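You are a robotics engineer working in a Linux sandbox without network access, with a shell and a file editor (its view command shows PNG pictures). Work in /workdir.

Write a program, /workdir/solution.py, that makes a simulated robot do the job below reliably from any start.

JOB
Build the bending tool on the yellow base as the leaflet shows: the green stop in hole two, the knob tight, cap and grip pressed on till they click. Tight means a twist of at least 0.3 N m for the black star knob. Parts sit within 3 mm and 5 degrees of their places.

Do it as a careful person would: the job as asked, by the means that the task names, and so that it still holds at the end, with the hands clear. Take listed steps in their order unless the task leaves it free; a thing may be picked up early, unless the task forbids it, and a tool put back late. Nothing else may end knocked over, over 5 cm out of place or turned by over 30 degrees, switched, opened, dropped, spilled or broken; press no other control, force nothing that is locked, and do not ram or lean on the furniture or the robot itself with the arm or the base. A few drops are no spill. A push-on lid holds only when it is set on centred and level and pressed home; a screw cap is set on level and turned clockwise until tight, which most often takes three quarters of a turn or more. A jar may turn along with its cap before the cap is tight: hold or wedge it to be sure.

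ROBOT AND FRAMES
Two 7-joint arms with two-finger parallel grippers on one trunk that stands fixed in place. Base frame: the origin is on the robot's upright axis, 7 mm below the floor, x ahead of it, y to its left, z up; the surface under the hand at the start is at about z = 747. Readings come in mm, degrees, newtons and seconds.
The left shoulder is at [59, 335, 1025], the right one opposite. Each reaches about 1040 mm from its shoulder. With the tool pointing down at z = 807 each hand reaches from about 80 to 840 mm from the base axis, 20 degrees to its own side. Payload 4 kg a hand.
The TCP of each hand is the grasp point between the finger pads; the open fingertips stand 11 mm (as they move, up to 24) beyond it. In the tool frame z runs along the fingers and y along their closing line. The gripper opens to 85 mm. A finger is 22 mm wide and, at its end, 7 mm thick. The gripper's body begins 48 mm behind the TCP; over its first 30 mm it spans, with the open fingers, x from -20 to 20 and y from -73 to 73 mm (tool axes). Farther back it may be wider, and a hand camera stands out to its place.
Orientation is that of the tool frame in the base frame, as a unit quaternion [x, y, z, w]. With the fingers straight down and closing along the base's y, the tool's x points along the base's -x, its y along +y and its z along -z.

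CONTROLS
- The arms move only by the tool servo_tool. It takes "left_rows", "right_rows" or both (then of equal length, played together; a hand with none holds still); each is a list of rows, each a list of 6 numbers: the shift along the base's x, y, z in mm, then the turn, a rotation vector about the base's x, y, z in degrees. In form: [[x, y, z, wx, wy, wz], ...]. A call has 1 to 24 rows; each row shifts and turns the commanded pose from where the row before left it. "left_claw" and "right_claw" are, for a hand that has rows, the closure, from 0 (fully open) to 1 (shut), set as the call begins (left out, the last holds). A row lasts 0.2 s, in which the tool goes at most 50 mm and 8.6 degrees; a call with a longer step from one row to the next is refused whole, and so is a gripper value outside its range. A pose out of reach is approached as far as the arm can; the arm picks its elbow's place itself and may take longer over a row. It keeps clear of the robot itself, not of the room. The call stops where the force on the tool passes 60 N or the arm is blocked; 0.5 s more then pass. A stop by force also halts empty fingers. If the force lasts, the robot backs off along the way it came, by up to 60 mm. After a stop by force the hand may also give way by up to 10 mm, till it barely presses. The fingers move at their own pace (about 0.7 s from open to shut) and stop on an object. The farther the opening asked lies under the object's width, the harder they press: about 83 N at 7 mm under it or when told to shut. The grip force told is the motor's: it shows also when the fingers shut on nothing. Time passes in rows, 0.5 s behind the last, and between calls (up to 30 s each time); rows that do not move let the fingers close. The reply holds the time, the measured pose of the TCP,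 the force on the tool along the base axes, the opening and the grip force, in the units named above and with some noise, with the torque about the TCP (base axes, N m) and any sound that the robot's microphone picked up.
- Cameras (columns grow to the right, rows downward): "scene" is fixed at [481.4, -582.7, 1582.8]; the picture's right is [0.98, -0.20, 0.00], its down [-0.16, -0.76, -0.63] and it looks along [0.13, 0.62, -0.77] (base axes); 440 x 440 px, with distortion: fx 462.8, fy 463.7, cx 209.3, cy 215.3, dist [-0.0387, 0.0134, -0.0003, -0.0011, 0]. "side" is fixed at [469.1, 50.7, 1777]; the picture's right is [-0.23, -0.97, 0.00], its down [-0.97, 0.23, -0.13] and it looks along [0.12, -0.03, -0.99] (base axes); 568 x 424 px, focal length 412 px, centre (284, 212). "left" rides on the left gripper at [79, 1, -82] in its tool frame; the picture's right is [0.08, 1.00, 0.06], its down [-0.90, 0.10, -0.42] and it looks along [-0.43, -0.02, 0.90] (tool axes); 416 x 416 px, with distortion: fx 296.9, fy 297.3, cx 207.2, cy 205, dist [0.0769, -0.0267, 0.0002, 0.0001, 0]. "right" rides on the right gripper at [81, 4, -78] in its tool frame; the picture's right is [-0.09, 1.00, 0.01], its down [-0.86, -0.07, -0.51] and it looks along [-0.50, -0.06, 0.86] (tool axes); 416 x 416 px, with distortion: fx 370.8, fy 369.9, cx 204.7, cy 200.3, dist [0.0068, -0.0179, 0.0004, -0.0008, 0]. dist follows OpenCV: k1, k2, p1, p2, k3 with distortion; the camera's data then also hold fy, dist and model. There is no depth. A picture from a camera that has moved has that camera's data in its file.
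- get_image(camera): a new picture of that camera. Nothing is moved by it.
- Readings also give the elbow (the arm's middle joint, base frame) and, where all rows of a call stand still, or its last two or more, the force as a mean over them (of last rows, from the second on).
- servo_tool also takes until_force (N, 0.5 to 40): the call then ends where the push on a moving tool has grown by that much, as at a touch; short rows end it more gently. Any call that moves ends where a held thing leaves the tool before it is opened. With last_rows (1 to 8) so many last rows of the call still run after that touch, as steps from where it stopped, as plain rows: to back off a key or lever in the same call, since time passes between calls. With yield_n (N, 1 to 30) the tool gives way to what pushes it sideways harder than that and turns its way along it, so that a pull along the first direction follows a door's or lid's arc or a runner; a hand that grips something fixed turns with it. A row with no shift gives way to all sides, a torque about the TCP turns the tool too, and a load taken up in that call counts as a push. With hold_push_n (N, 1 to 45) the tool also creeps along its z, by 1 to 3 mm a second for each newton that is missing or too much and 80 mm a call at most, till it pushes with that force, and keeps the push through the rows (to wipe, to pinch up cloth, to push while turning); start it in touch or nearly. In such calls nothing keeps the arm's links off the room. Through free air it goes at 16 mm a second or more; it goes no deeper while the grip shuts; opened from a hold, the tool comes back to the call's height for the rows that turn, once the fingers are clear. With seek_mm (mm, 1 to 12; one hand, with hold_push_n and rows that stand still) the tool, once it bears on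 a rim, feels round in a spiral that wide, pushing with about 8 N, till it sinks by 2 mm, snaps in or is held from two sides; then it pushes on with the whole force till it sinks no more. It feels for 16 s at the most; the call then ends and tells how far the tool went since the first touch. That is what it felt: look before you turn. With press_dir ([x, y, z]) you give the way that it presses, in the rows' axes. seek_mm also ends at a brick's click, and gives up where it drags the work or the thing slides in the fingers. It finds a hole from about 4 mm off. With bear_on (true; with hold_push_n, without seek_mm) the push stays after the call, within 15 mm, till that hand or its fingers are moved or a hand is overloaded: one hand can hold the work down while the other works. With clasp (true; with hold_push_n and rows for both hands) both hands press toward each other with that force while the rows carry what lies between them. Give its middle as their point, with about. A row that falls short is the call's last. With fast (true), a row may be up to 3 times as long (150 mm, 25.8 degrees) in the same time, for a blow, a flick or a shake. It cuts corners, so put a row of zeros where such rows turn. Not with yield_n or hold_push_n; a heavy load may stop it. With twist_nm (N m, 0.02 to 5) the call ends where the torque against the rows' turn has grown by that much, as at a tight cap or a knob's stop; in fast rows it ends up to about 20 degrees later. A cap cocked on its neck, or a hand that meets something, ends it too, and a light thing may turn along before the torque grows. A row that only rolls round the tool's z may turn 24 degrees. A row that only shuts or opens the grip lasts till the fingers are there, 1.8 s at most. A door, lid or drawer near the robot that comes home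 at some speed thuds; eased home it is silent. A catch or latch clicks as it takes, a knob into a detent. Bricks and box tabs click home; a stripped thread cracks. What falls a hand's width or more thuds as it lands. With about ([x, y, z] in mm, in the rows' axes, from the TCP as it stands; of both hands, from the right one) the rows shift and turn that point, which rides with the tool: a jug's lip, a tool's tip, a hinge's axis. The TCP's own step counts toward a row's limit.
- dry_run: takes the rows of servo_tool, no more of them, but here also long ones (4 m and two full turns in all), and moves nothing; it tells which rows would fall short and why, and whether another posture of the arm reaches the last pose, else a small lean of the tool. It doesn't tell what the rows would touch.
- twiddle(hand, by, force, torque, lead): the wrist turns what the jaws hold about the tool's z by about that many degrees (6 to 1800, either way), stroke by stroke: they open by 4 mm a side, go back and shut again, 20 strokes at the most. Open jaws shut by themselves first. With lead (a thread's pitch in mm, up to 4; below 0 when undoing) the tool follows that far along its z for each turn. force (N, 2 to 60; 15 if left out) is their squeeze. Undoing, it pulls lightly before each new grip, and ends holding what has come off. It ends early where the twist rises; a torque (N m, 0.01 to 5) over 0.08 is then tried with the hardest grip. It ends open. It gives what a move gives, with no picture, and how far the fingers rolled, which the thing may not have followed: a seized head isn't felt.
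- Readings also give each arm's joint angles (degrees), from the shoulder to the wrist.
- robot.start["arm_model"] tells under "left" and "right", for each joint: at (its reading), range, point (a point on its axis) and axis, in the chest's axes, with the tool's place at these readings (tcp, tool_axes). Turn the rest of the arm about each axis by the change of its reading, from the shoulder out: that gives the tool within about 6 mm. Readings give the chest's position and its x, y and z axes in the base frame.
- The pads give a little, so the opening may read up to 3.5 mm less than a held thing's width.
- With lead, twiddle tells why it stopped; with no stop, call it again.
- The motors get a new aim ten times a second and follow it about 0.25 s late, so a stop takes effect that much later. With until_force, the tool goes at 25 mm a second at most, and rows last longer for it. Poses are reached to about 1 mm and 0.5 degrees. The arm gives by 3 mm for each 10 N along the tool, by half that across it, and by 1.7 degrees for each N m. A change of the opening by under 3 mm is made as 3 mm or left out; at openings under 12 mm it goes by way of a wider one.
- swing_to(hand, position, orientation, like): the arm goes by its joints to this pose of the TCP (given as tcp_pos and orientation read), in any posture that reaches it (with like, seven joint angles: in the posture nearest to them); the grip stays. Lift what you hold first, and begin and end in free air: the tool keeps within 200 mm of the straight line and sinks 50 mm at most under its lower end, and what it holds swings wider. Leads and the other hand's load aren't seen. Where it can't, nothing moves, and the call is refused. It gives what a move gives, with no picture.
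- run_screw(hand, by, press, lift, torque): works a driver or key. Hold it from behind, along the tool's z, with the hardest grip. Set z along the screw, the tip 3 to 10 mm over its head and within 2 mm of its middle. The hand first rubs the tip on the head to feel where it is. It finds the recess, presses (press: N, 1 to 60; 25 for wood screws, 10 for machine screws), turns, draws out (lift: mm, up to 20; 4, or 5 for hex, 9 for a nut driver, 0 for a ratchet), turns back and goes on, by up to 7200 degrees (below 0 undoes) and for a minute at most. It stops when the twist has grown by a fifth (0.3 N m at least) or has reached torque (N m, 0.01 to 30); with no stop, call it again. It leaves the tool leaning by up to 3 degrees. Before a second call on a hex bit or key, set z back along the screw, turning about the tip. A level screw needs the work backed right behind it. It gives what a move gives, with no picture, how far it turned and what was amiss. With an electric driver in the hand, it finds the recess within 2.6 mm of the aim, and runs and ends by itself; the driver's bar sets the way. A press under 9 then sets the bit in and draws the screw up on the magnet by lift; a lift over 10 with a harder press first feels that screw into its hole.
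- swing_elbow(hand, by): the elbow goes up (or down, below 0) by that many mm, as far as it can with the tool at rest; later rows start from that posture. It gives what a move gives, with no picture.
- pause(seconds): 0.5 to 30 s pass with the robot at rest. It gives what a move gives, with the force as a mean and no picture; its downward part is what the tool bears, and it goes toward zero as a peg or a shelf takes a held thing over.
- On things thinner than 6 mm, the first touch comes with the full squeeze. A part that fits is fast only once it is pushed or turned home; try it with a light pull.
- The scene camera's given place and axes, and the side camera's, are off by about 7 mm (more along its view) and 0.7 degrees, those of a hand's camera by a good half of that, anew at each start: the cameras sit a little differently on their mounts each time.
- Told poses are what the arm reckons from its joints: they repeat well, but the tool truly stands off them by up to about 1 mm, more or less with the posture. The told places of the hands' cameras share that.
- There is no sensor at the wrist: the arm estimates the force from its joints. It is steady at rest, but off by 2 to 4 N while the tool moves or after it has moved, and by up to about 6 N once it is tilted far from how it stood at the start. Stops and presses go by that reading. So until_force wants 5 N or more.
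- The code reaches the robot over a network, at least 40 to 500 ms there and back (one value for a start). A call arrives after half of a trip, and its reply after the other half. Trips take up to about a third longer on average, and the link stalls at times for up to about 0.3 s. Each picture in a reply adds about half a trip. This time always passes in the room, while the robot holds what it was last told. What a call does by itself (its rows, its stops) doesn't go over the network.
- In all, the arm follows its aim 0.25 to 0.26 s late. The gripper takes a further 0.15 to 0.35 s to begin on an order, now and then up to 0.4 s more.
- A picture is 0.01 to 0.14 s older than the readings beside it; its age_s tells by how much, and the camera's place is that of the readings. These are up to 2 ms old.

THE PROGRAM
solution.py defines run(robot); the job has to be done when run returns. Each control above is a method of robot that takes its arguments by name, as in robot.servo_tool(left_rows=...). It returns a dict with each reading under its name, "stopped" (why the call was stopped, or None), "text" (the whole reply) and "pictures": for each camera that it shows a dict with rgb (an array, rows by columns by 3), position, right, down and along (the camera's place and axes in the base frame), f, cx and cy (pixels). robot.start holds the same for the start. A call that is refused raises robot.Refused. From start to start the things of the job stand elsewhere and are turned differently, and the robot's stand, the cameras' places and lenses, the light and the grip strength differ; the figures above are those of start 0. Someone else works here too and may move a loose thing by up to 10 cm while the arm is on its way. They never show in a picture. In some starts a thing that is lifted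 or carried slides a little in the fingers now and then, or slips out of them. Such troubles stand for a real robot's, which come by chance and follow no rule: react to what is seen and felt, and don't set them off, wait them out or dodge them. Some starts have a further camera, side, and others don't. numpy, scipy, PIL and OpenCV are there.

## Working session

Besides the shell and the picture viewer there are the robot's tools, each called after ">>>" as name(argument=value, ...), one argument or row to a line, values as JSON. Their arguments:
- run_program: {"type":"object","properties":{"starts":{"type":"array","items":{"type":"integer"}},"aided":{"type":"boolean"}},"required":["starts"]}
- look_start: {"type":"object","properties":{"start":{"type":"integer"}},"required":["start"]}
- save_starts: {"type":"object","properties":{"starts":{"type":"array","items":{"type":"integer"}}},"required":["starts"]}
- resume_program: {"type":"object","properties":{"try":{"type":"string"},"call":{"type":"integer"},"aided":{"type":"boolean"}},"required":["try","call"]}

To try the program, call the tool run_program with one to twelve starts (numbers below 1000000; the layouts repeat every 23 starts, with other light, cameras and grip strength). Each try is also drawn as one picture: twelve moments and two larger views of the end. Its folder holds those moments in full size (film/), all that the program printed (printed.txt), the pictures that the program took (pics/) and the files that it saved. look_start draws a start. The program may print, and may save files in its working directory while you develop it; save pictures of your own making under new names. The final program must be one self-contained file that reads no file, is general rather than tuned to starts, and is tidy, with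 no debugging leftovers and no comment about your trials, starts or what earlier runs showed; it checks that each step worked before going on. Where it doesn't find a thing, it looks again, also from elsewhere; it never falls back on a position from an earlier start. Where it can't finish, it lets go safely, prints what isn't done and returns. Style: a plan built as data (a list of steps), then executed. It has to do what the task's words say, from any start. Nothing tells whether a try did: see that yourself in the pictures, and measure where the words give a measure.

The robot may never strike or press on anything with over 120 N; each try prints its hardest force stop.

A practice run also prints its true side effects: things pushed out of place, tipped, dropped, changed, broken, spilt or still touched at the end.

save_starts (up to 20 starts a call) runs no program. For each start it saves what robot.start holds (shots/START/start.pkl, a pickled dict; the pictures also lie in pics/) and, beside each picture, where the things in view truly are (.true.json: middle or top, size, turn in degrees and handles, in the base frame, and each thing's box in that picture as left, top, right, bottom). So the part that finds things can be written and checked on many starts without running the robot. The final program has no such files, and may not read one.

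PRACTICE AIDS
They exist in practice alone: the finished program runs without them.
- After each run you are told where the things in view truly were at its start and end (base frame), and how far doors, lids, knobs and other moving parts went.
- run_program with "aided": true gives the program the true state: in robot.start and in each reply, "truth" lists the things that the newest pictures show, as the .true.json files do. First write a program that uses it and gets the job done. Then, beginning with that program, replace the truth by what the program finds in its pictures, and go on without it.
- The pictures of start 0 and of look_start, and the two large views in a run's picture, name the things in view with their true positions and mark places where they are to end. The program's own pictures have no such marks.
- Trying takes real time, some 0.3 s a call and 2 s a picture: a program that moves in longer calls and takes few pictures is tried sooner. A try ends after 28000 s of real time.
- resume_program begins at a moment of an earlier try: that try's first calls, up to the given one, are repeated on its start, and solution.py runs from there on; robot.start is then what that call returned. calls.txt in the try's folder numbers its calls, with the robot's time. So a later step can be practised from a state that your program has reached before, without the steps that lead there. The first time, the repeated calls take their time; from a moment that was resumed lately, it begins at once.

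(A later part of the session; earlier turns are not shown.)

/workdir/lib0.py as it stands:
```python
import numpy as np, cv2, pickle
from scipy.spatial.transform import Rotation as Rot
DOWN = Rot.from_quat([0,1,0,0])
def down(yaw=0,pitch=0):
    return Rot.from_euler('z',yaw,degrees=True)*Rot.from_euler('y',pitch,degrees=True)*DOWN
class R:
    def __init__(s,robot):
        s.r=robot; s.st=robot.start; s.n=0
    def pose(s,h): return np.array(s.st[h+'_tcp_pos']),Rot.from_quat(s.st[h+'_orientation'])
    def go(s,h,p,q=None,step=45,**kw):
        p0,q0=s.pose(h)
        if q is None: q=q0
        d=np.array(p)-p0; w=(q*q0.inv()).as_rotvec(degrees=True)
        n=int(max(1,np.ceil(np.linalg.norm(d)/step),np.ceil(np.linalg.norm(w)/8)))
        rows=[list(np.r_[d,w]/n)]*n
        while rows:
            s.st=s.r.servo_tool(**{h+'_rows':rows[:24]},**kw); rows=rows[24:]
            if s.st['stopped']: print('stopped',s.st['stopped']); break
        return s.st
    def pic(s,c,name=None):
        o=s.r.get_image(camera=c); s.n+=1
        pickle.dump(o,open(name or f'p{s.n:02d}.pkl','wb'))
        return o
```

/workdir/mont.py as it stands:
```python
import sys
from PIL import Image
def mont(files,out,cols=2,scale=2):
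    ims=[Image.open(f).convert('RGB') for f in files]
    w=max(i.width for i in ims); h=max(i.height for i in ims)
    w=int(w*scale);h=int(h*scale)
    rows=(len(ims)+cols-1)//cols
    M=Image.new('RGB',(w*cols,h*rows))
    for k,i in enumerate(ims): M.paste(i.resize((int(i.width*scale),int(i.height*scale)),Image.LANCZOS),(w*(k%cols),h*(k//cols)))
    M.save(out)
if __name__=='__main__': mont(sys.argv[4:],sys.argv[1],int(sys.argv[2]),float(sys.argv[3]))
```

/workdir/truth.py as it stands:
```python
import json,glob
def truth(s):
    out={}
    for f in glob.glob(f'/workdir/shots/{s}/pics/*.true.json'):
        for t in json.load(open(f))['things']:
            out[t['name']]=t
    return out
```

View /workdir/pics/m.png

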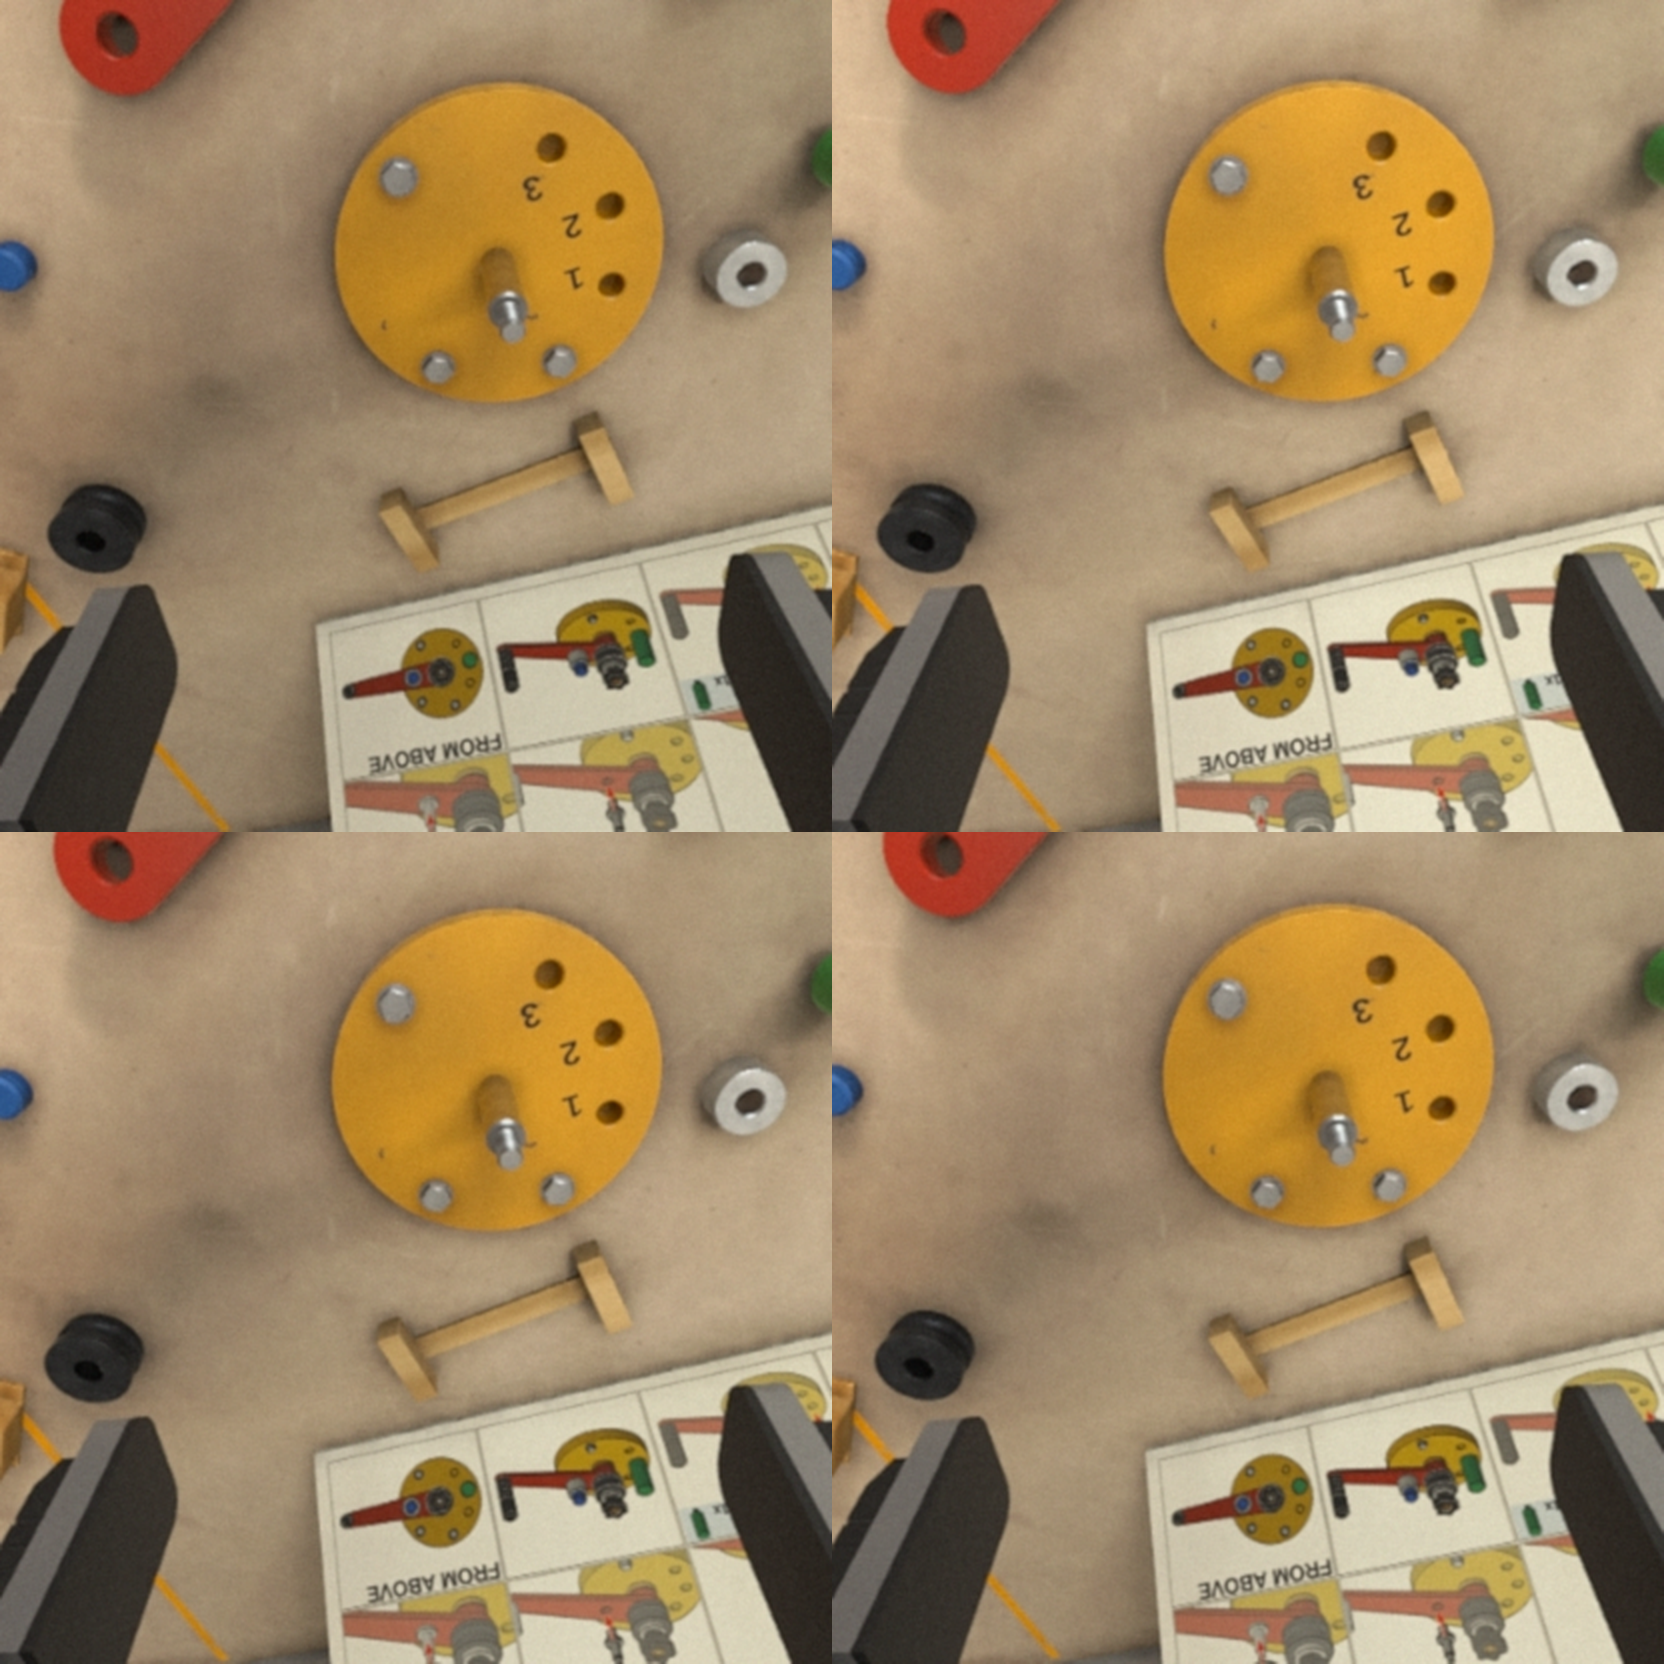

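View /workdir/pics/m2.png

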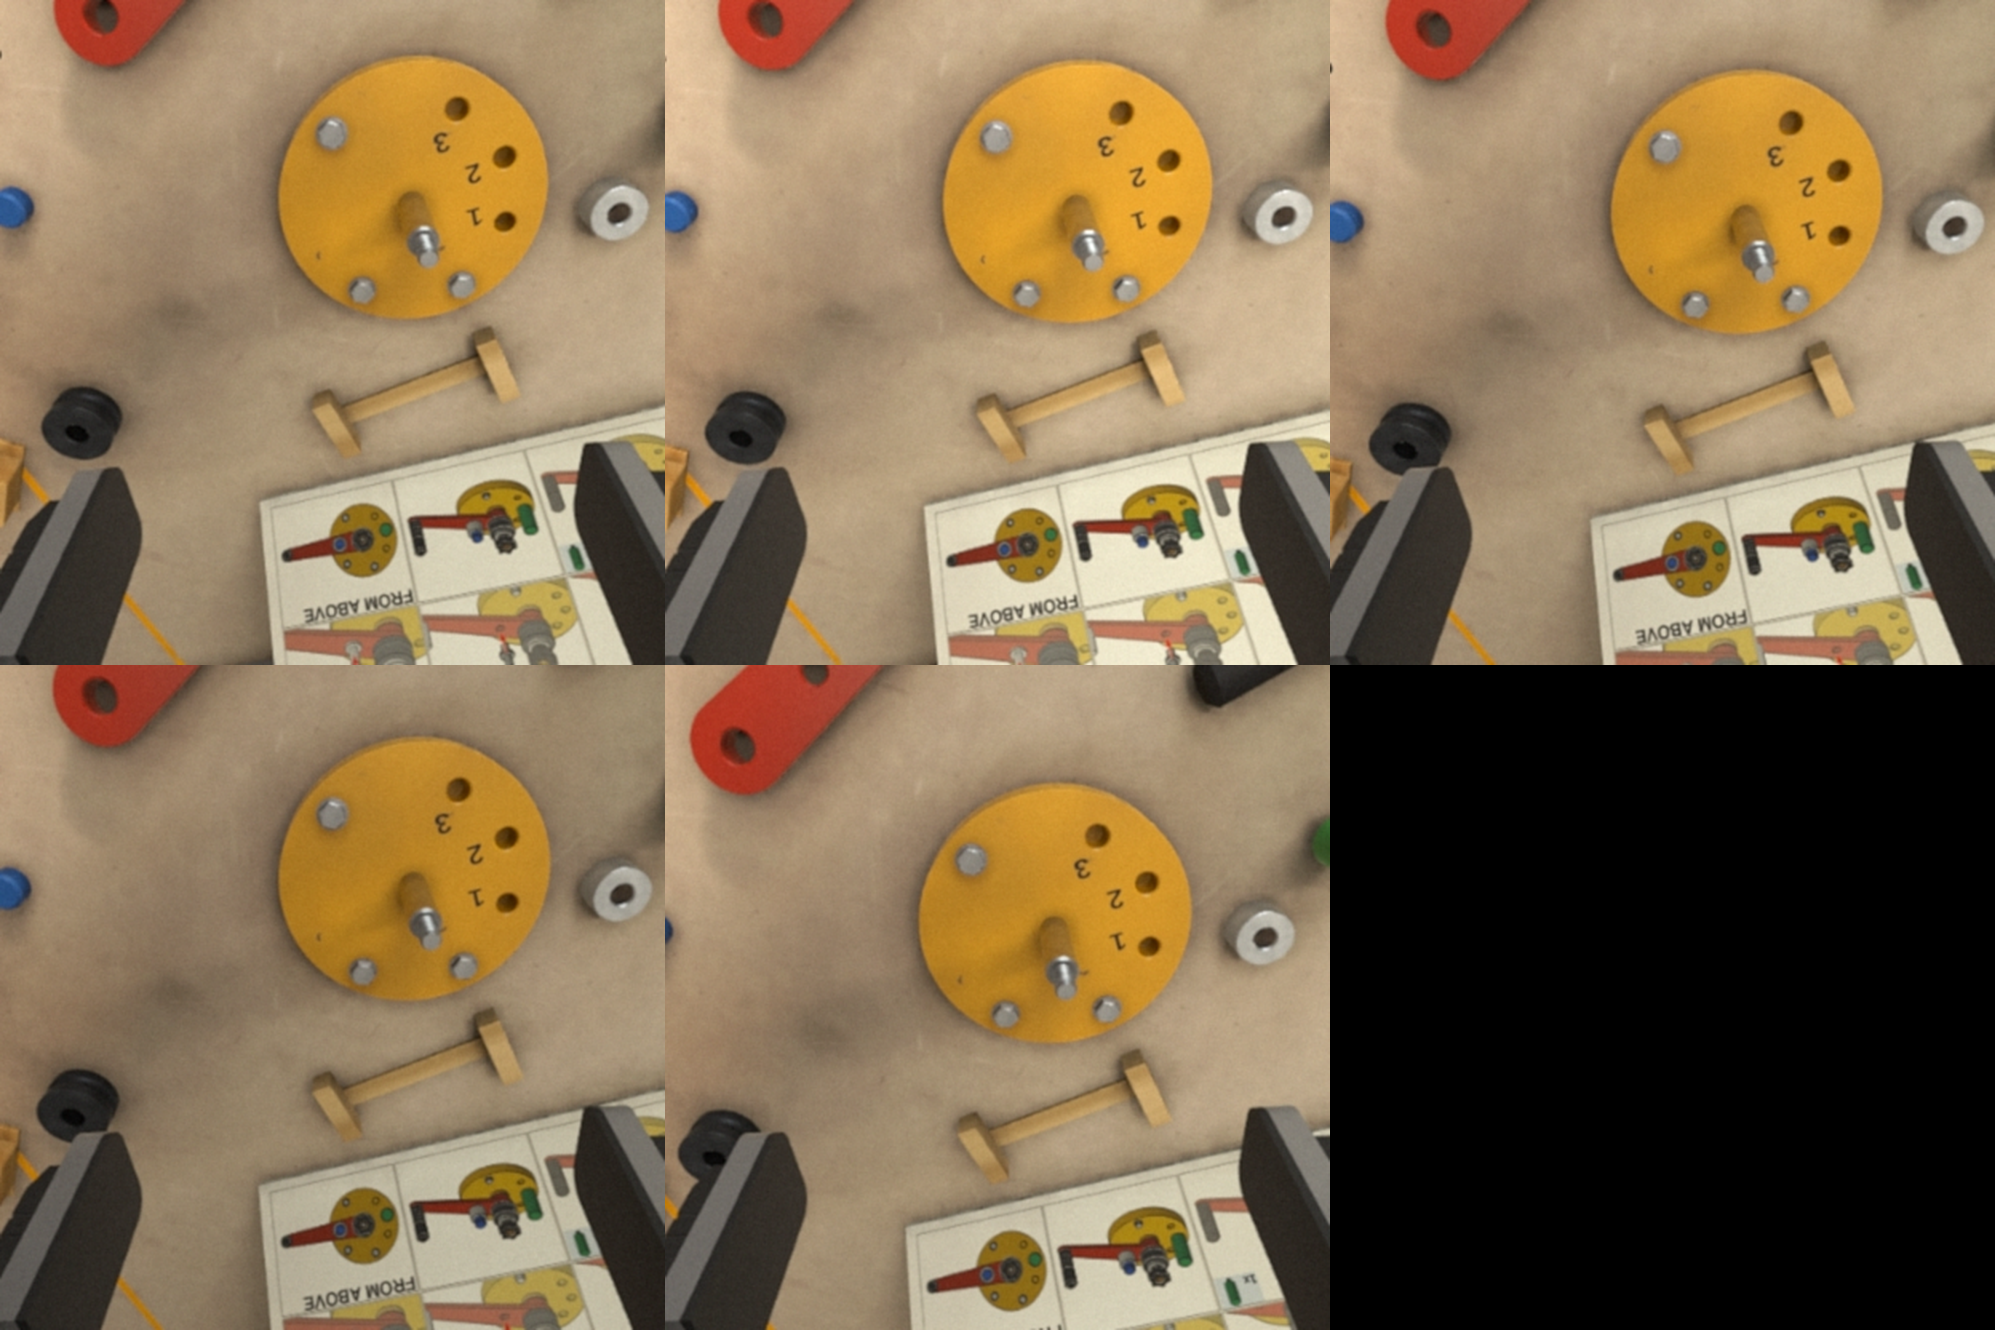

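View /workdir/runs/003_start0/film.png

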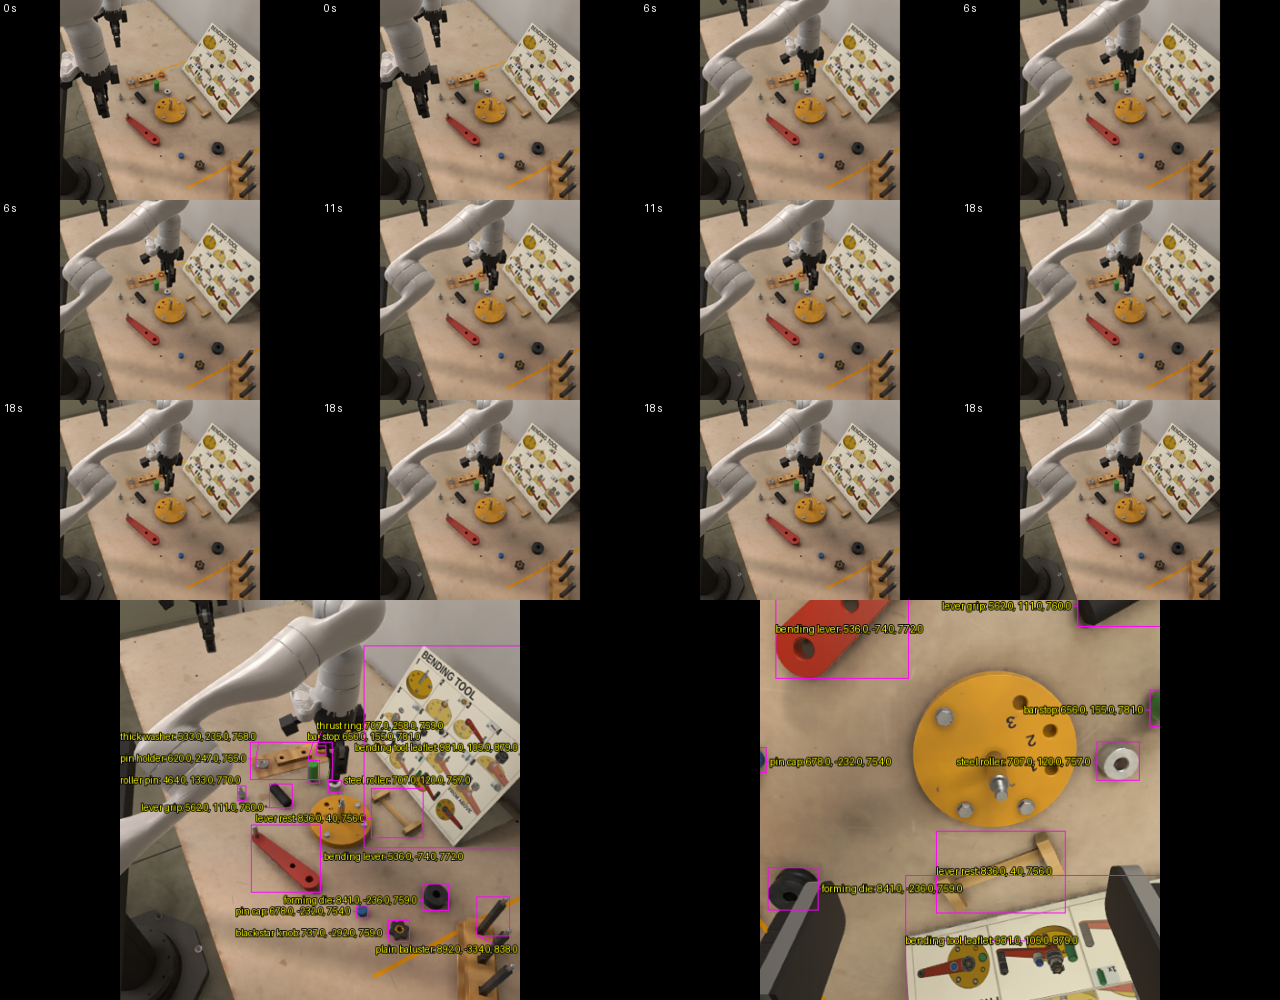

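```bash
cd /workdir; cat runs/003_start0/pics/0{05,07,09,11,13,16,18,20,23}_right.json | sed 's/}/}\n/g' | cut -c1-160; 
cat lib0.py > solution.py; cat >> solution.py <<'E'
def run(robot):
    r=R(robot)
    r.go('left',[450,400,1050])
    for p,pitch in [([800,120,1000],0),([800,-20,1000],0),([650,-70,900],0)]:
        p0,q0=r.pose('right')
        print(robot.dry_run(right_rows=[list(np.array(p)-p0)+[0,0,0]]))
        o=r.go('right',p,down(0,pitch)); print([l for l in o['text'].split('\n') if not l.startswith('left')])
E
```

```text
{"position": [572.2, -18.6, 1101.3], "right": [0.0932, 0.9956, -0.0137], "down": [0.8575, -0.0733, 0.5092], "along": [0.5059, -0.0592, -0.8605], "f": 370.8, "cx
{"position": [573.0, -17.8, 1100.4], "right": [0.0937, 0.9955, -0.0124], "down": [0.8571, -0.0743, 0.5099], "along": [0.5067, -0.0583, -0.8601], "f": 370.8, "cx
{"position": [573.7, -18.4, 1100.5], "right": [0.0935, 0.9955, -0.0111], "down": [0.8561, -0.0747, 0.5114], "along": [0.5083, -0.0574, -0.8593], "f": 370.8, "cx
{"position": [574.9, -18.7, 1100.3], "right": [0.0932, 0.9956, -0.0095], "down": [0.8546, -0.0751, 0.5139], "along": [0.5108, -0.056, -0.8579], "f": 370.8, "cx"
{"position": [578.5, -27.9, 1095.7], "right": [0.093, 0.9956, -0.0088], "down": [0.8591, -0.0757, 0.5062], "along": [0.5034, -0.0546, -0.8623], "f": 370.8, "cx"
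{"position": [579.1, -28.3, 1095.1], "right": [0.093, 0.9957, -0.0073], "down": [0.8628, -0.077, 0.4997], "along": [0.497, -0.0528, -0.8662], "f": 370.8, "cx": 
{"position": [579.5, -30.8, 1091.1], "right": [0.0927, 0.9956, -0.0061], "down": [0.8697, -0.078, 0.4872], "along": [0.4847, -0.0505, -0.8732], "f": 370.8, "cx"
{"position": [578.7, -29.4, 1090.4], "right": [0.0923, 0.9957, -0.0061], "down": [0.8699, -0.0777, 0.4871], "along": [0.4845, -0.0503, -0.8733], "f": 370.8, "cx
{"position": [570.1, -13.7, 1080.9], "right": [0.0948, 0.9954, -0.0095], "down": [0.8857, -0.08, 0.4574], "along": [0.4546, -0.0518, -0.8892], "f": 370.8, "cx":
```

>>> run_program(
  starts=[0],
  aided=true,
)

```text
start 0: the program ran to its end; ended at 8 s after 7 calls; force stops 0; side effects: none; picture: runs/004_start0/film.png
truly, at the start (base frame, mm): bar stop middle [656.0, 155.0, 781.0], turned 162.0 degrees; thrust ring middle [707.0, 258.0, 759.0], turned -24.0 degrees; bending lever middle [536.0, -74.0, 772.0], turned 124.0 degrees; forming die middle [841.0, -236.0, 759.0], turned 95.0 degrees; thick washer middle [533.0, 235.0, 758.0], turned 81.0 degrees; roller pin middle [464.0, 133.0, 770.0], turned -91.0 degrees; steel roller middle [707.0, 120.0, 757.0], turned -69.0 degrees; black star knob middle [737.0, -292.0, 759.0], turned -63.0 degrees; pin cap middle [678.0, -232.0, 754.0], turned -154.0 degrees; lever grip middle [562.0, 111.0, 760.0], turned -66.0 degrees; pin holder middle [620.0, 247.0, 755.0], turned -82.0 degrees
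truly, at the end (base frame, mm): bar stop middle [656.0, 155.0, 781.0], turned 162.0 degrees; thrust ring middle [707.0, 258.0, 759.0], turned -24.0 degrees; bending lever middle [536.0, -74.0, 772.0], turned 124.0 degrees; forming die middle [841.0, -236.0, 759.0], turned 95.0 degrees; thick washer middle [533.0, 235.0, 758.0], turned 81.0 degrees; roller pin middle [464.0, 133.0, 770.0], turned -91.0 degrees; steel roller middle [707.0, 120.0, 757.0], turned -69.0 degrees; black star knob middle [737.0, -292.0, 759.0], turned -63.0 degrees; pin cap middle [678.0, -232.0, 754.0], turned -154.0 degrees; lever grip middle [562.0, 111.0, 760.0], turned -66.0 degrees; lever rest middle [836.0, 4.0, 756.0], turned -69.0 degrees; pin holder middle [620.0, 247.0, 755.0], turned -82.0 degrees; plain baluster middle [892.0, -334.0, 838.0], turned -24.0 degrees; bending tool leaflet middle [981.0, 105.0, 879.0], turned -76.0 degrees; twisted baluster middle [868.0, -387.0, 838.0], turned -24.0 degrees; bar stand middle [868.0, -387.0, 762.0], turned -24.0 degrees
.0, 1.0, 0.0], [0.0, 0.0, 1.0]]']
{'stopped': None, 'text': 'every row is in reach', 'every row is in reach': '', 'truth': [{'name': 'bar stop', 'centre': [656.0, 155.0, 781.0], 'size': [28.0, 28.0, 68.0], 'yaw': 162.0, 'tilt': 0, 'foot_top_z': [747.0, 815.0]}, {'name': 'thrust ring', 'centre': [707.0, 258.0, 759.0], 'size': [36.0, 36.0, 8.0], 'yaw': -24.0, 'tilt': 0, 'foot_top_z': [755.0, 763.0]}, {'name': 'bending lever', 'centre': [536.0, -74.0, 772.0], 'size': [210.0, 44.0, 62.0], 'yaw': 124.0, 'tilt': 5, 'foot_top_z': [733.0, 812.0]}, {'name': 'forming die', 'centre': [841.0, -236.0, 759.0], 'size': [50.0, 50.0, 24.0], 'yaw': 95.0, 'tilt': 0, 'foot_top_z': [747.0, 771.0]}, {'name': 'thick washer', 'centre': [533.0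, 235.0, 758.0], 'size': [34.0, 34.0, 6.0], 'yaw': 81.0, 'tilt': 0, 'foot_top_z': [755.0, 761.0]}, {'name': 'roller pin', 'centre': [464.0, 133.0, 770.0], 'size': [22.0, 22.0, 47.0], 'yaw': -91.0, 'tilt': 0, 'foot_top_z': [747.0, 794.0]}, {'name': 'steel roller', 'centre': [707.0, 120.0, 757.0], 'size': [32.0, 32.0, 20.0], 'yaw': -69.0, 'tilt': 0, 'foot_top_z': [747.0, 767.0]}, {'name': 'black star knob', 'centre': [737.0, -292.0, 759.0], 'size': [42.0, 37.0, 24.0], 'yaw': -63.0, 'tilt': 0, 'foot_top_z': [747.0, 771.0]}, {'name': 'pin cap', 'centre': [678.0, -232.0, 754.0], 'size': [22.0, 22.0, 14.0], 'yaw': -154.0, 'tilt': 0, 'foot_top_z': [747.0, 761.0]}, {'name': 'lever grip', 'centre': [562.0, 111.0, 760.0], 'size': [26.0, 26.0, 72.0], 'yaw': -66.0, 'tilt': 90, 'foot_top_z': [747.0, 773.0]}, {'name': 'lever rest', 'centre': [836.0, 4.0, 756.0], 'size': [134.0, 52.0, 18.0], 'yaw': -69.0, 'tilt': 0, 'foot_top_z': [747.0, 765.0]}, {'name': 'pin holder', 'centre': [620.0, 247.0, 755.0], 'size': [84.0, 224.0, 17.0], 'yaw': -82.0, 'tilt': 0, 'foot_top_z': [747.0, 764.0]}, {'name': 'bending tool leaflet', 'centre': [981.0, 105.0, 879.0], 'size': [420.0, 193.0, 265.0], 'yaw': -76.0, 'tilt': 0, 'foot_top_z': [747.0, 1012.0]}], 'pictures': {}}
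['t: 7.8', 'right_tcp_pos: [649.7, -70.8, 899.8]', 'right_orientation: [0.001, 1.0, 0.0, 0.0]', 'right_ft_force: [0.1, 1.4, -0.3]', 'right_torque: [-0.36, -0.04, -0.02]', 'right_gripper_width: 85.3', 'right_grip_force: 0.1', 'right_joint angles: [10.8, 58.1, -38.4, 48.1, 32.2, 81.8, 141.2]', 'right_elbow: [410.1, -269.9, 1251.0]', "right joints allow a turn about the tool's z of: [350.0, -40.0]", 'chest position: [-0.2, -0.1, 1024.7]', 'chest axes: [[1.0, -0.0001, 0.0], [0.0001, 1.0, 0.0], [0.0, 0.0, 1.0]]']
```

```bash
cd /workdir; sed "s/'truth': .*//" runs/004_start0/printed.txt
```

```text
{'stopped': None, 'text': 'right hand would fall short: row 1 (row 1: joint 4 at its end (1 is at the shoulder); short by 219.0 mm and 0.0 degrees; no clear posture reaches the last pose from here)', 'right hand would fall short': 'row 1 (row 1: joint 4 at its end (1 is at the shoulder); short by 219.0 mm and 0.0 degrees; no clear posture reaches the last pose from here)', 
['t: 4.6', 'right_tcp_pos: [632.7, -11.3, 1048.3]', 'right_orientation: [0.001, 1.0, 0.0, 0.0]', 'right_ft_force: [-0.6, -0.3, -0.5]', 'right_torque: [-0.1, -0.2, 0.06]', 'right_gripper_width: 85.3', 'right_grip_force: 0.0', 'right_joint angles: [28.6, 62.9, -35.6, 2.0, 35.1, 115.4, 150.0]', 'right_elbow: [390.0, -157.0, 1220.0]', 'right hand out of reach, approached as far as the arm can: row 7 (row 7: joint 4 at its end (1 is at the shoulder); short by 40.0 mm and 0.0 degrees)', "right joints allow a turn about the tool's z of: [320.0, -20.0]", 'chest position: [-0.2, -0.1, 1024.7]', 'chest axes: [[1.0, 0.0, 0.0], [0.0, 1.0, 0.0], [0.0, 0.0, 1.0]]']
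{'stopped': None, 'text': 'right hand would fall short: row 1 (row 1: joint 4 at its end (1 is at the shoulder); short by 173.0 mm and 0.0 degrees; no clear posture reaches the last pose from here)', 'right hand would fall short': 'row 1 (row 1: joint 4 at its end (1 is at the shoulder); short by 173.0 mm and 0.0 degrees; no clear posture reaches the last pose from here)', 
['t: 5.6', 'right_tcp_pos: [633.5, -11.4, 1048.1]', 'right_orientation: [0.001, 1.0, 0.0, 0.001]', 'right_ft_force: [-0.6, 0.1, 0.0]', 'right_torque: [-0.15, -0.13, 0.04]', 'right_gripper_width: 85.3', 'right_grip_force: 0.0', 'right_joint angles: [28.8, 63.2, -35.5, 1.3, 35.1, 115.7, 150.3]', 'right_elbow: [391.0, -156.0, 1217.8]', 'right hand out of reach, approached as far as the arm can: row 1 (row 1: joint 4 at its end (1 is at the shoulder); short by 42.0 mm and 0.0 degrees)', "right joints allow a turn about the tool's z of: [320.0, -20.0]", 'chest position: [-0.2, -0.1, 1024.7]', 'chest axes: [[1.0, 0.0, 0.0], [0.0, 1.0, 0.0], [0.0, 0.0, 1.0]]']
{'stopped': None, 'text': 'every row is in reach', 'every row is in reach': '', 
['t: 7.8', 'right_tcp_pos: [649.7, -70.8, 899.8]', 'right_orientation: [0.001, 1.0, 0.0, 0.0]', 'right_ft_force: [0.1, 1.4, -0.3]', 'right_torque: [-0.36, -0.04, -0.02]', 'right_gripper_width: 85.3', 'right_grip_force: 0.1', 'right_joint angles: [10.8, 58.1, -38.4, 48.1, 32.2, 81.8, 141.2]', 'right_elbow: [410.1, -269.9, 1251.0]', "right joints allow a turn about the tool's z of: [350.0, -40.0]", 'chest position: [-0.2, -0.1, 1024.7]', 'chest axes: [[1.0, -0.0001, 0.0], [0.0001, 1.0, 0.0], [0.0, 0.0, 1.0]]']
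```

```bash
cd /workdir; cat >> lib0.py <<'E'
    def look(s,h,target,dist,yaw,pitch):
        pic=s.r.start['pictures'][h]
        p0=np.array(s.r.start[h+'_tcp_pos']); q0=Rot.from_quat(s.r.start[h+'_orientation'])
        c=q0.inv().apply(pic['position']-p0); a=q0.inv().apply(pic['along']-0.15*pic['down']); a/=np.linalg.norm(a)
        q=down(yaw,pitch)
        p=np.array(target)-q.apply(a*dist+c)
        o=s.go(h,p,q)
        print(p.round(),[l for l in o['text'].split('\n') if 'reach' in l])
        return s.pic(h)
E
cat lib0.py > solution.py; cat >> solution.py <<'E'
def run(robot):
    r=R(robot)
    r.go('left',[400,450,1050])
    c=np.array([981,105,879.]); u=np.array([np.cos(np.radians(-76)),np.sin(np.radians(-76)),0]); n=np.array([-u[1],u[0],0])
    for dz in (55,-55):
      for a in (120,0,-120):
        r.look('right',c+a*u+np.array([0,0,dz])+n*(dz*0.6-15),230,14,-33)
E
```

```text
(no output)
```

>>> run_program(
  starts=[0],
)

```text
start 0: the program ran to its end; ended at 12 s after 13 calls; force stops 0; side effects: none; picture: runs/005_start0/film.png
truly, at the start (base frame, mm): bar stop middle [656.0, 155.0, 781.0], turned 162.0 degrees; thrust ring middle [707.0, 258.0, 759.0], turned -24.0 degrees; bending lever middle [536.0, -74.0, 772.0], turned 124.0 degrees; forming die middle [841.0, -236.0, 759.0], turned 95.0 degrees; thick washer middle [533.0, 235.0, 758.0], turned 81.0 degrees; roller pin middle [464.0, 133.0, 770.0], turned -91.0 degrees; steel roller middle [707.0, 120.0, 757.0], turned -69.0 degrees; black star knob middle [737.0, -292.0, 759.0], turned -63.0 degrees; pin cap middle [678.0, -232.0, 754.0], turned -154.0 degrees; lever grip middle [562.0, 111.0, 760.0], turned -66.0 degrees; pin holder middle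 [620.0, 247.0, 755.0], turned -82.0 degrees
truly, at the end (base frame, mm): bar stop middle [656.0, 155.0, 781.0], turned 162.0 degrees; thrust ring middle [707.0, 258.0, 759.0], turned -24.0 degrees; bending lever middle [536.0, -74.0, 772.0], turned 124.0 degrees; forming die middle [841.0, -236.0, 759.0], turned 95.0 degrees; thick washer middle [533.0, 235.0, 758.0], turned 81.0 degrees; roller pin middle [464.0, 133.0, 770.0], turned -91.0 degrees; steel roller middle [707.0, 120.0, 757.0], turned -69.0 degrees; black star knob middle [737.0, -292.0, 759.0], turned -63.0 degrees; pin cap middle [678.0, -232.0, 754.0], turned -154.0 degrees; lever grip middle [562.0, 111.0, 760.0], turned -66.0 degrees; bending tool leaflet middle [981.0, 105.0, 879.0], turned -76.0 degrees; lever rest middle [836.0, 4.0, 756.0], turned -69.0 degrees; pin holder middle [620.0, 247.0, 755.0], turned -82.0 degrees; plain baluster middle [892.0, -334.0, 838.0], turned -24.0 degrees; twisted baluster middle [868.0, -387.0, 838.0], turned -24.0 degrees
[ 950.  -20. 1045.] ['right hand out of reach, approached as far as the arm can: row 10 (row 10: joint 4 at its end (1 is at the shoulder); short by 32.0 mm and 2.0 degrees)']
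[ 921.   96. 1045.] ['right hand out of reach, approached as far as the arm can: row 1 (row 1: joint 4 at its end (1 is at the shoulder); short by 35.0 mm and 1.0 degrees)']
[ 892.  213. 1045.] ['right hand out of reach, approached as far as the arm can: row 1 (row 1: joint 4 at its end (1 is at the shoulder); short by 32.0 mm and 1.0 degrees)']
[886. -36. 935.] []
[857.  80. 935.] ['right hand out of reach, approached as far as the arm can: row 2 (row 2: joint 4 at its end (1 is at the shoulder); short by 20.0 mm and 0.0 degrees)']
[828. 197. 935.] ['right hand out of reach, approached as far as the arm can: row 1 (row 1: joint 4 at its end (1 is at the shoulder); short by 24.0 mm and 0.0 degrees)']
```

```bash
cd /workdir; python3 - <<'E'
from PIL import Image
import glob
fs=sorted(glob.glob('runs/005_start0/pics/*right.png'))[1:]
M=Image.new('RGB',(624*3,624*2))
for k,f in enumerate(fs): M.paste(Image.open(f).rotate(180).resize((624,624),Image.LANCZOS),(624*(k%3),624*(k//3)))
M.save('pics/m.png')
E
```

```text
(no output)
```

View /workdir/pics/m.png

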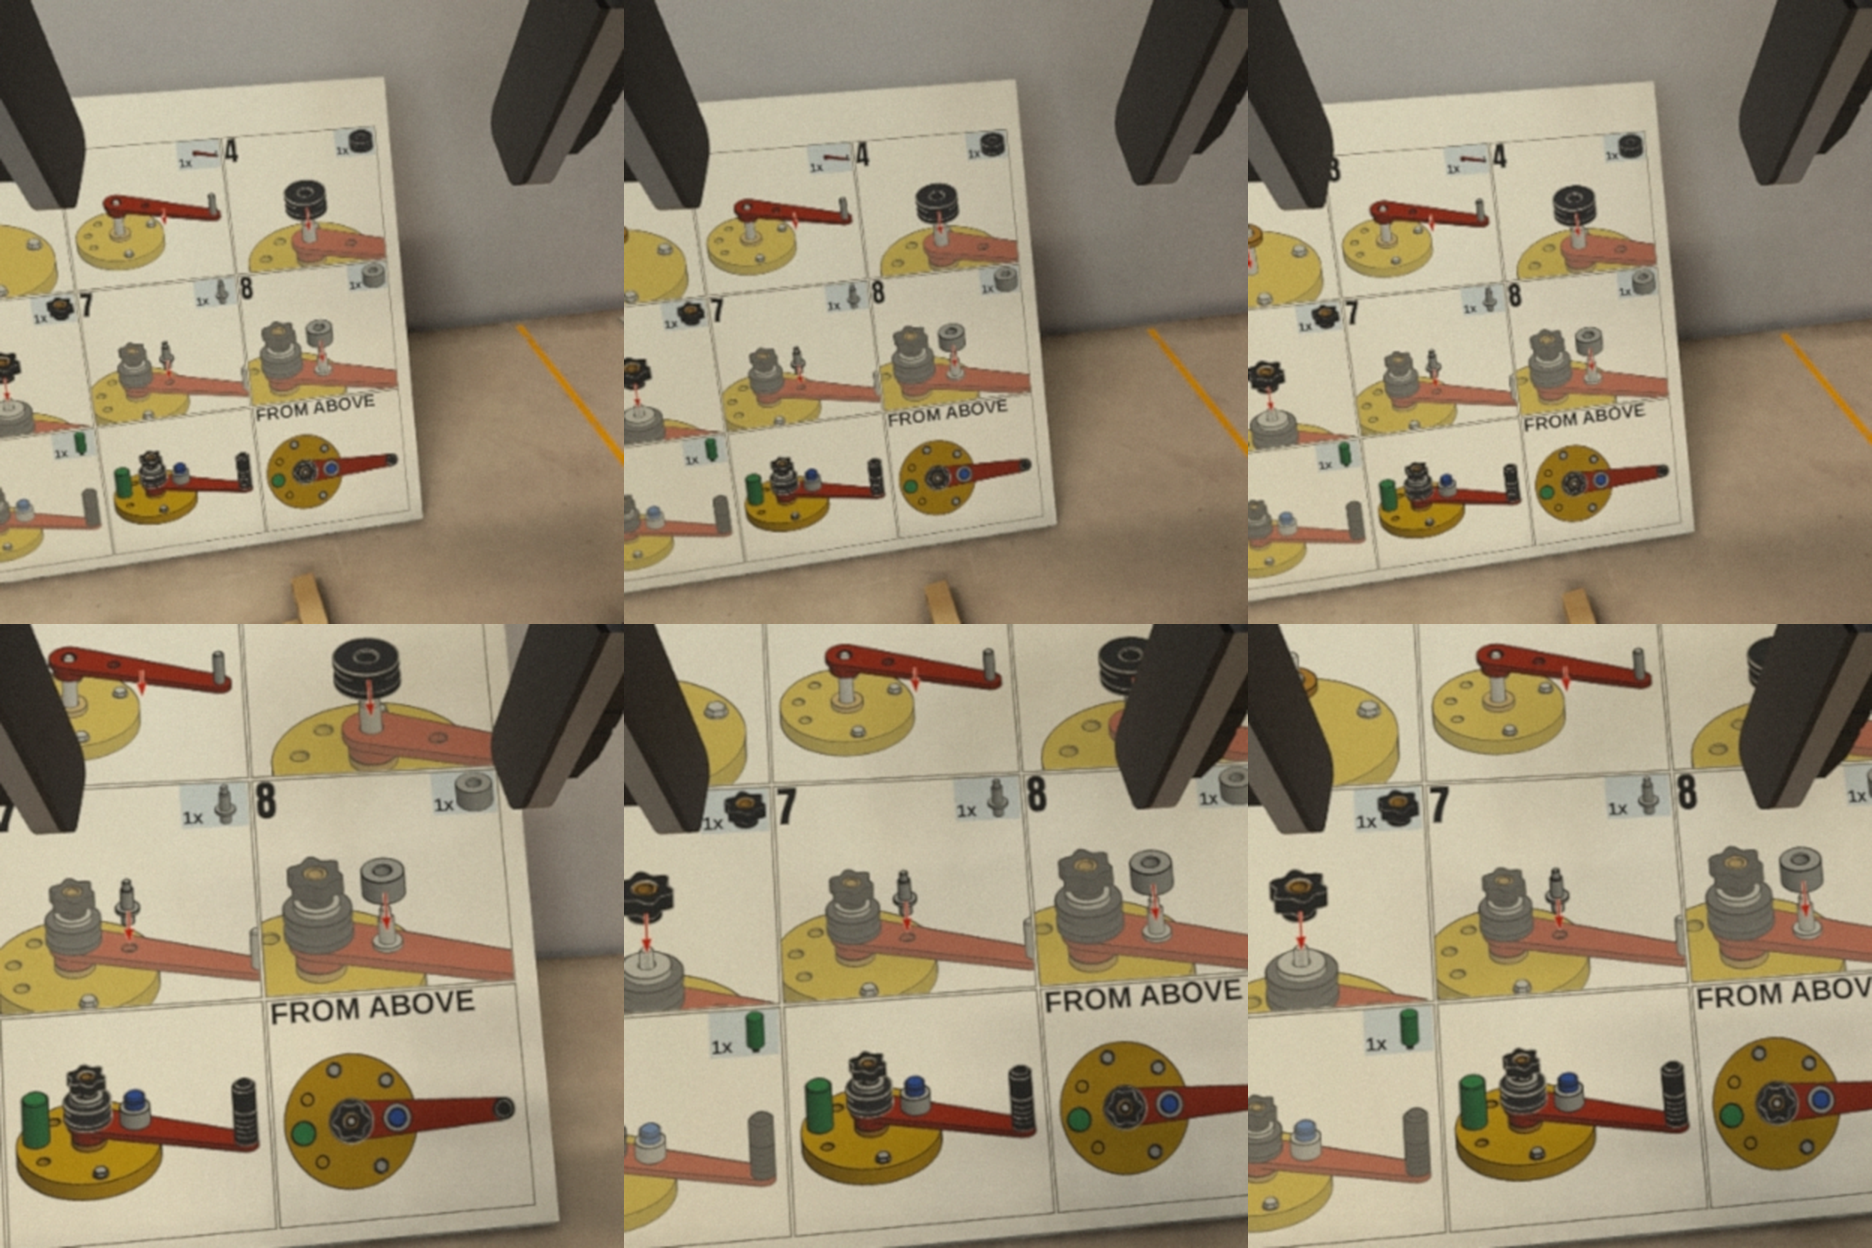

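```bash
cd /workdir; cat > basepos.py <<'E'
import pickle,numpy as np,cv2,sys
from truth import truth
def ray(p,u,v):
    K=np.array([[p['f'],0,p['cx']],[0,p.get('fy',p['f']),p['cy']],[0,0,1]])
    x,y=cv2.undistortPoints(np.array([[[u,v]]],float),K,np.array(p.get('dist',np.zeros(5)),float))[0,0]
    return p['right']*x+p['down']*y+p['along']
for s in range(23):
    st=pickle.load(open(f'shots/{s}/start.pkl','rb'))
    z=truth(s)['forming die']['foot_top_z'][0]+16
    p=st['pictures']['scene']
    hsv=cv2.cvtColor(p['rgb'],cv2.COLOR_RGB2HSV)
    m=((hsv[...,0]>13)&(hsv[...,0]<38)&(hsv[...,1]>165)&(hsv[...,2]>70)).astype(np.uint8)
    m=cv2.morphologyEx(m,cv2.MORPH_CLOSE,np.ones((7,7)))
    n,l,stt,c=cv2.connectedComponentsWithStats(m); i=1+np.argmax(stt[1:,4])
    d=ray(p,*c[i]); P=p['position']+d*(z-p['position'][2])/d[2]
    print(s,P.round(),stt[i,4],[round(np.hypot(P[0]-59,P[1]-y)) for y in (335,-335)],p['position'],p['rgb'].shape,p['f'],[ (st['pictures'][h]['f'],st['pictures'][h]['rgb'].shape[:2]) for h in('left','right')],st['left_tcp_pos'],st['right_tcp_pos'])
E
python3 basepos.py; python3 mont.py pics/m.png 5 0.85 shots/{1,2,3,4,5,6,7,8,9,10,11,12,13,14,15}/pics/000_scene.png
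```

```text
0 [671. -18. 763.] 3028 [706, 689] [ 481.4 -582.7 1582.8] (440, 440, 3) 462.8 [(296.9, (416, 416)), (370.8, (416, 416))] [491.0, 232.2, 1043.0] [425.5, -174.7, 1108.9]
1 [658.  27. 752.] 2343 [674, 700] [ 517.5 -987.3 1603.1] (440, 440, 3) 572.2 [(352.9, (416, 416)), (304.9, (416, 416))] [420.7, 185.7, 1096.1] [498.9, -216.3, 1059.8]
2 [586. 107. 756.] 2469 [575, 688] [  88.2  687.1 1346.6] (440, 440, 3) 508.2 [(338.0, (416, 416)), (320.1, (416, 416))] [498.8, 216.1, 1057.9] [528.4, -124.9, 1023.7]
3 [603. 145. 747.] 1319 [576, 725] [ 794.5 -339.3 1623.2] (440, 440, 3) 449.8 [(290.8, (416, 416)), (319.8, (416, 416))] [462.3, 422.8, 1012.5] [451.9, -85.5, 1106.8]
4 [ 629. -185.  755.] 137 [771, 589] [ 873.8 -266.3 1573.8] (440, 440, 3) 466.3 [(353.3, (416, 416)), (343.5, (416, 416))] [473.9, 265.5, 1042.0] [454.8, -72.0, 1087.3]
5 [643.  14. 755.] 2517 [666, 680] [ 276.1 -851.6 1730.5] (440, 440, 3) 566.6 [(382.0, (416, 416)), (326.5, (416, 416))] [411.8, 205.0, 1102.3] [437.2, -142.6, 1073.8]
6 [633.  40. 756.] 2016 [645, 685] [ 271.4  701.1 1371.6] (440, 440, 3) 448.4 [(382.5, (416, 416)), (338.3, (416, 416))] [402.9, 221.7, 1108.6] [413.7, -199.8, 1085.7]
7 [666. -27. 760.] 2200 [707, 681] [ 226.2  924.2 1549.2] (440, 440, 3) 577.9 [(359.6, (416, 416)), (354.5, (416, 416))] [432.2, 156.8, 1123.4] [465.1, -281.7, 1040.5]
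8 [ 659. -128.  759.] 2166 [758, 635] [ 210.2 -643.2 1533.6] (440, 440, 3) 465.1 [(366.2, (416, 416)), (312.7, (416, 416))] [439.3, 136.8, 1096.9] [427.1, -169.8, 1101.6]
9 [1022.  575.  761.] 498 [993, 1325] [ 407.3 -316.6 1635.1] (440, 440, 3) 433.4 [(370.8, (416, 416)), (332.8, (416, 416))] [394.5, 374.2, 1108.4] [374.7, -37.0, 1028.0]
10 [632.  68. 761.] 1240 [632, 700] [ 250.4 -920.9 2217. ] (440, 440, 3) 566.6 [(380.0, (416, 416)), (302.5, (416, 416))] [499.3, 214.5, 1051.7] [435.9, -143.5, 1126.1]
11 [639. -25. 746.] 2109 [683, 658] [ 735.2 -536.7 1564.7] (440, 440, 3) 410.8 [(348.4, (416, 416)), (322.9, (416, 416))] [486.0, 243.6, 1022.4] [484.7, -244.9, 1026.5]
12 [636. -67. 755.] 1785 [703, 636] [ 125.   903.2 1593.4] (440, 440, 3) 583.7 [(336.3, (416, 416)), (312.9, (416, 416))] [428.7, 165.4, 1083.4] [476.3, -261.9, 1030.9]
13 [621. -10. 765.] 2140 [659, 649] [ 287.1  750.5 1492.4] (440, 440, 3) 463.3 [(331.4, (416, 416)), (367.6, (416, 416))] [439.3, 135.0, 1111.6] [432.7, -155.6, 1130.7]
14 [620.  -8. 748.] 2352 [658, 650] [ 940.8  397.4 1566.1] (440, 440, 3) 379.6 [(337.8, (416, 416)), (354.2, (416, 416))] [489.4, 237.2, 1036.1] [483.3, -248.6, 1057.1]
15 [637. 130. 750.] 1243 [614, 742] [ -98.  1012.4 1519.8] (440, 440, 3) 572.2 [(348.1, (416, 416)), (360.6, (416, 416))] [550.2, 388.0, 1017.1] [449.7, -97.5, 1101.7]
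16 [634. -10. 763.] 1916 [670, 660] [ 125.5 -954.  1639.7] (440, 440, 3) 572.2 [(323.1, (416, 416)), (381.0, (416, 416))] [511.2, 184.7, 1031.9] [439.4, -135.8, 1046.1]
17 [636. 105. 754.] 1830 [621, 725] [ 241.6  800.8 1392.4] (440, 440, 3) 430.5 [(301.1, (416, 416)), (338.8, (416, 416))] [472.3, 268.5, 1033.2] [498.6, -215.4, 1058.6]
18 [580. -74. 753.] 3360 [663, 583] [ 301.  -986.8 1553.4] (440, 440, 3) 589.6 [(321.9, (416, 416)), (353.7, (416, 416))] [418.3, 192.4, 1110.7] [415.8, -196.2, 1099.9]
19 [649. -40. 753.] 2189 [699, 660] [ 471.4  588.8 1531.8] (440, 440, 3) 413.2 [(309.4, (416, 416)), (369.8, (416, 416))] [438.5, 138.8, 1107.5] [475.9, -262.1, 1031.5]
20 [578.  24. 752.] 2560 [605, 632] [ 271.2  766.9 1382.1] (440, 440, 3) 484.8 [(325.5, (416, 416)), (306.4, (416, 416))] [517.1, 166.2, 1030.8] [488.6, -237.7, 1071.5]
21 [631. -40. 762.] 3067 [684, 643] [ 399.3 -518.1 1556.6] (440, 440, 3) 411.2 [(374.2, (416, 416)), (319.2, (416, 416))] [421.7, 181.7, 1104.1] [431.9, -158.6, 1082.7]
22 [603. -11. 761.] 3101 [645, 634] [ 360.1  830.6 1544.9] (440, 440, 3) 595.5 [(365.5, (416, 416)), (323.4, (416, 416))] [328.0, 552.5, 1084.8] [493.3, -228.9, 1054.7]
```

>>> save_starts(
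  starts=[23,24,25,27,35,46,58,100,1000,5000],
)

```text
shots/23: start.pkl, pics/000_scene.true.json, pics/000_right.true.json, pics/000_left.true.json, pics/000_side.true.json
shots/24: start.pkl, pics/000_scene.true.json, pics/000_right.true.json, pics/000_left.true.json, pics/000_side.true.json
shots/25: start.pkl, pics/000_scene.true.json, pics/000_right.true.json, pics/000_left.true.json, pics/000_side.true.json
shots/27: start.pkl, pics/000_scene.true.json, pics/000_right.true.json, pics/000_left.true.json, pics/000_side.true.json
shots/35: start.pkl, pics/000_scene.true.json, pics/000_right.true.json, pics/000_left.true.json, pics/000_side.true.json
shots/46: start.pkl, pics/000_scene.true.json, pics/000_right.true.json, pics/000_left.true.json, pics/000_side.true.json
shots/58: start.pkl, pics/000_scene.true.json, pics/000_right.true.json, pics/000_left.true.json, pics/000_side.true.json
shots/100: start.pkl, pics/000_scene.true.json, pics/000_right.true.json, pics/000_left.true.json, pics/000_side.true.json
shots/1000: start.pkl, pics/000_scene.true.json, pics/000_right.true.json, pics/000_left.true.json, pics/000_side.true.json
shots/5000: start.pkl, pics/000_scene.true.json, pics/000_right.true.json, pics/000_left.true.json, pics/000_side.true.json
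```

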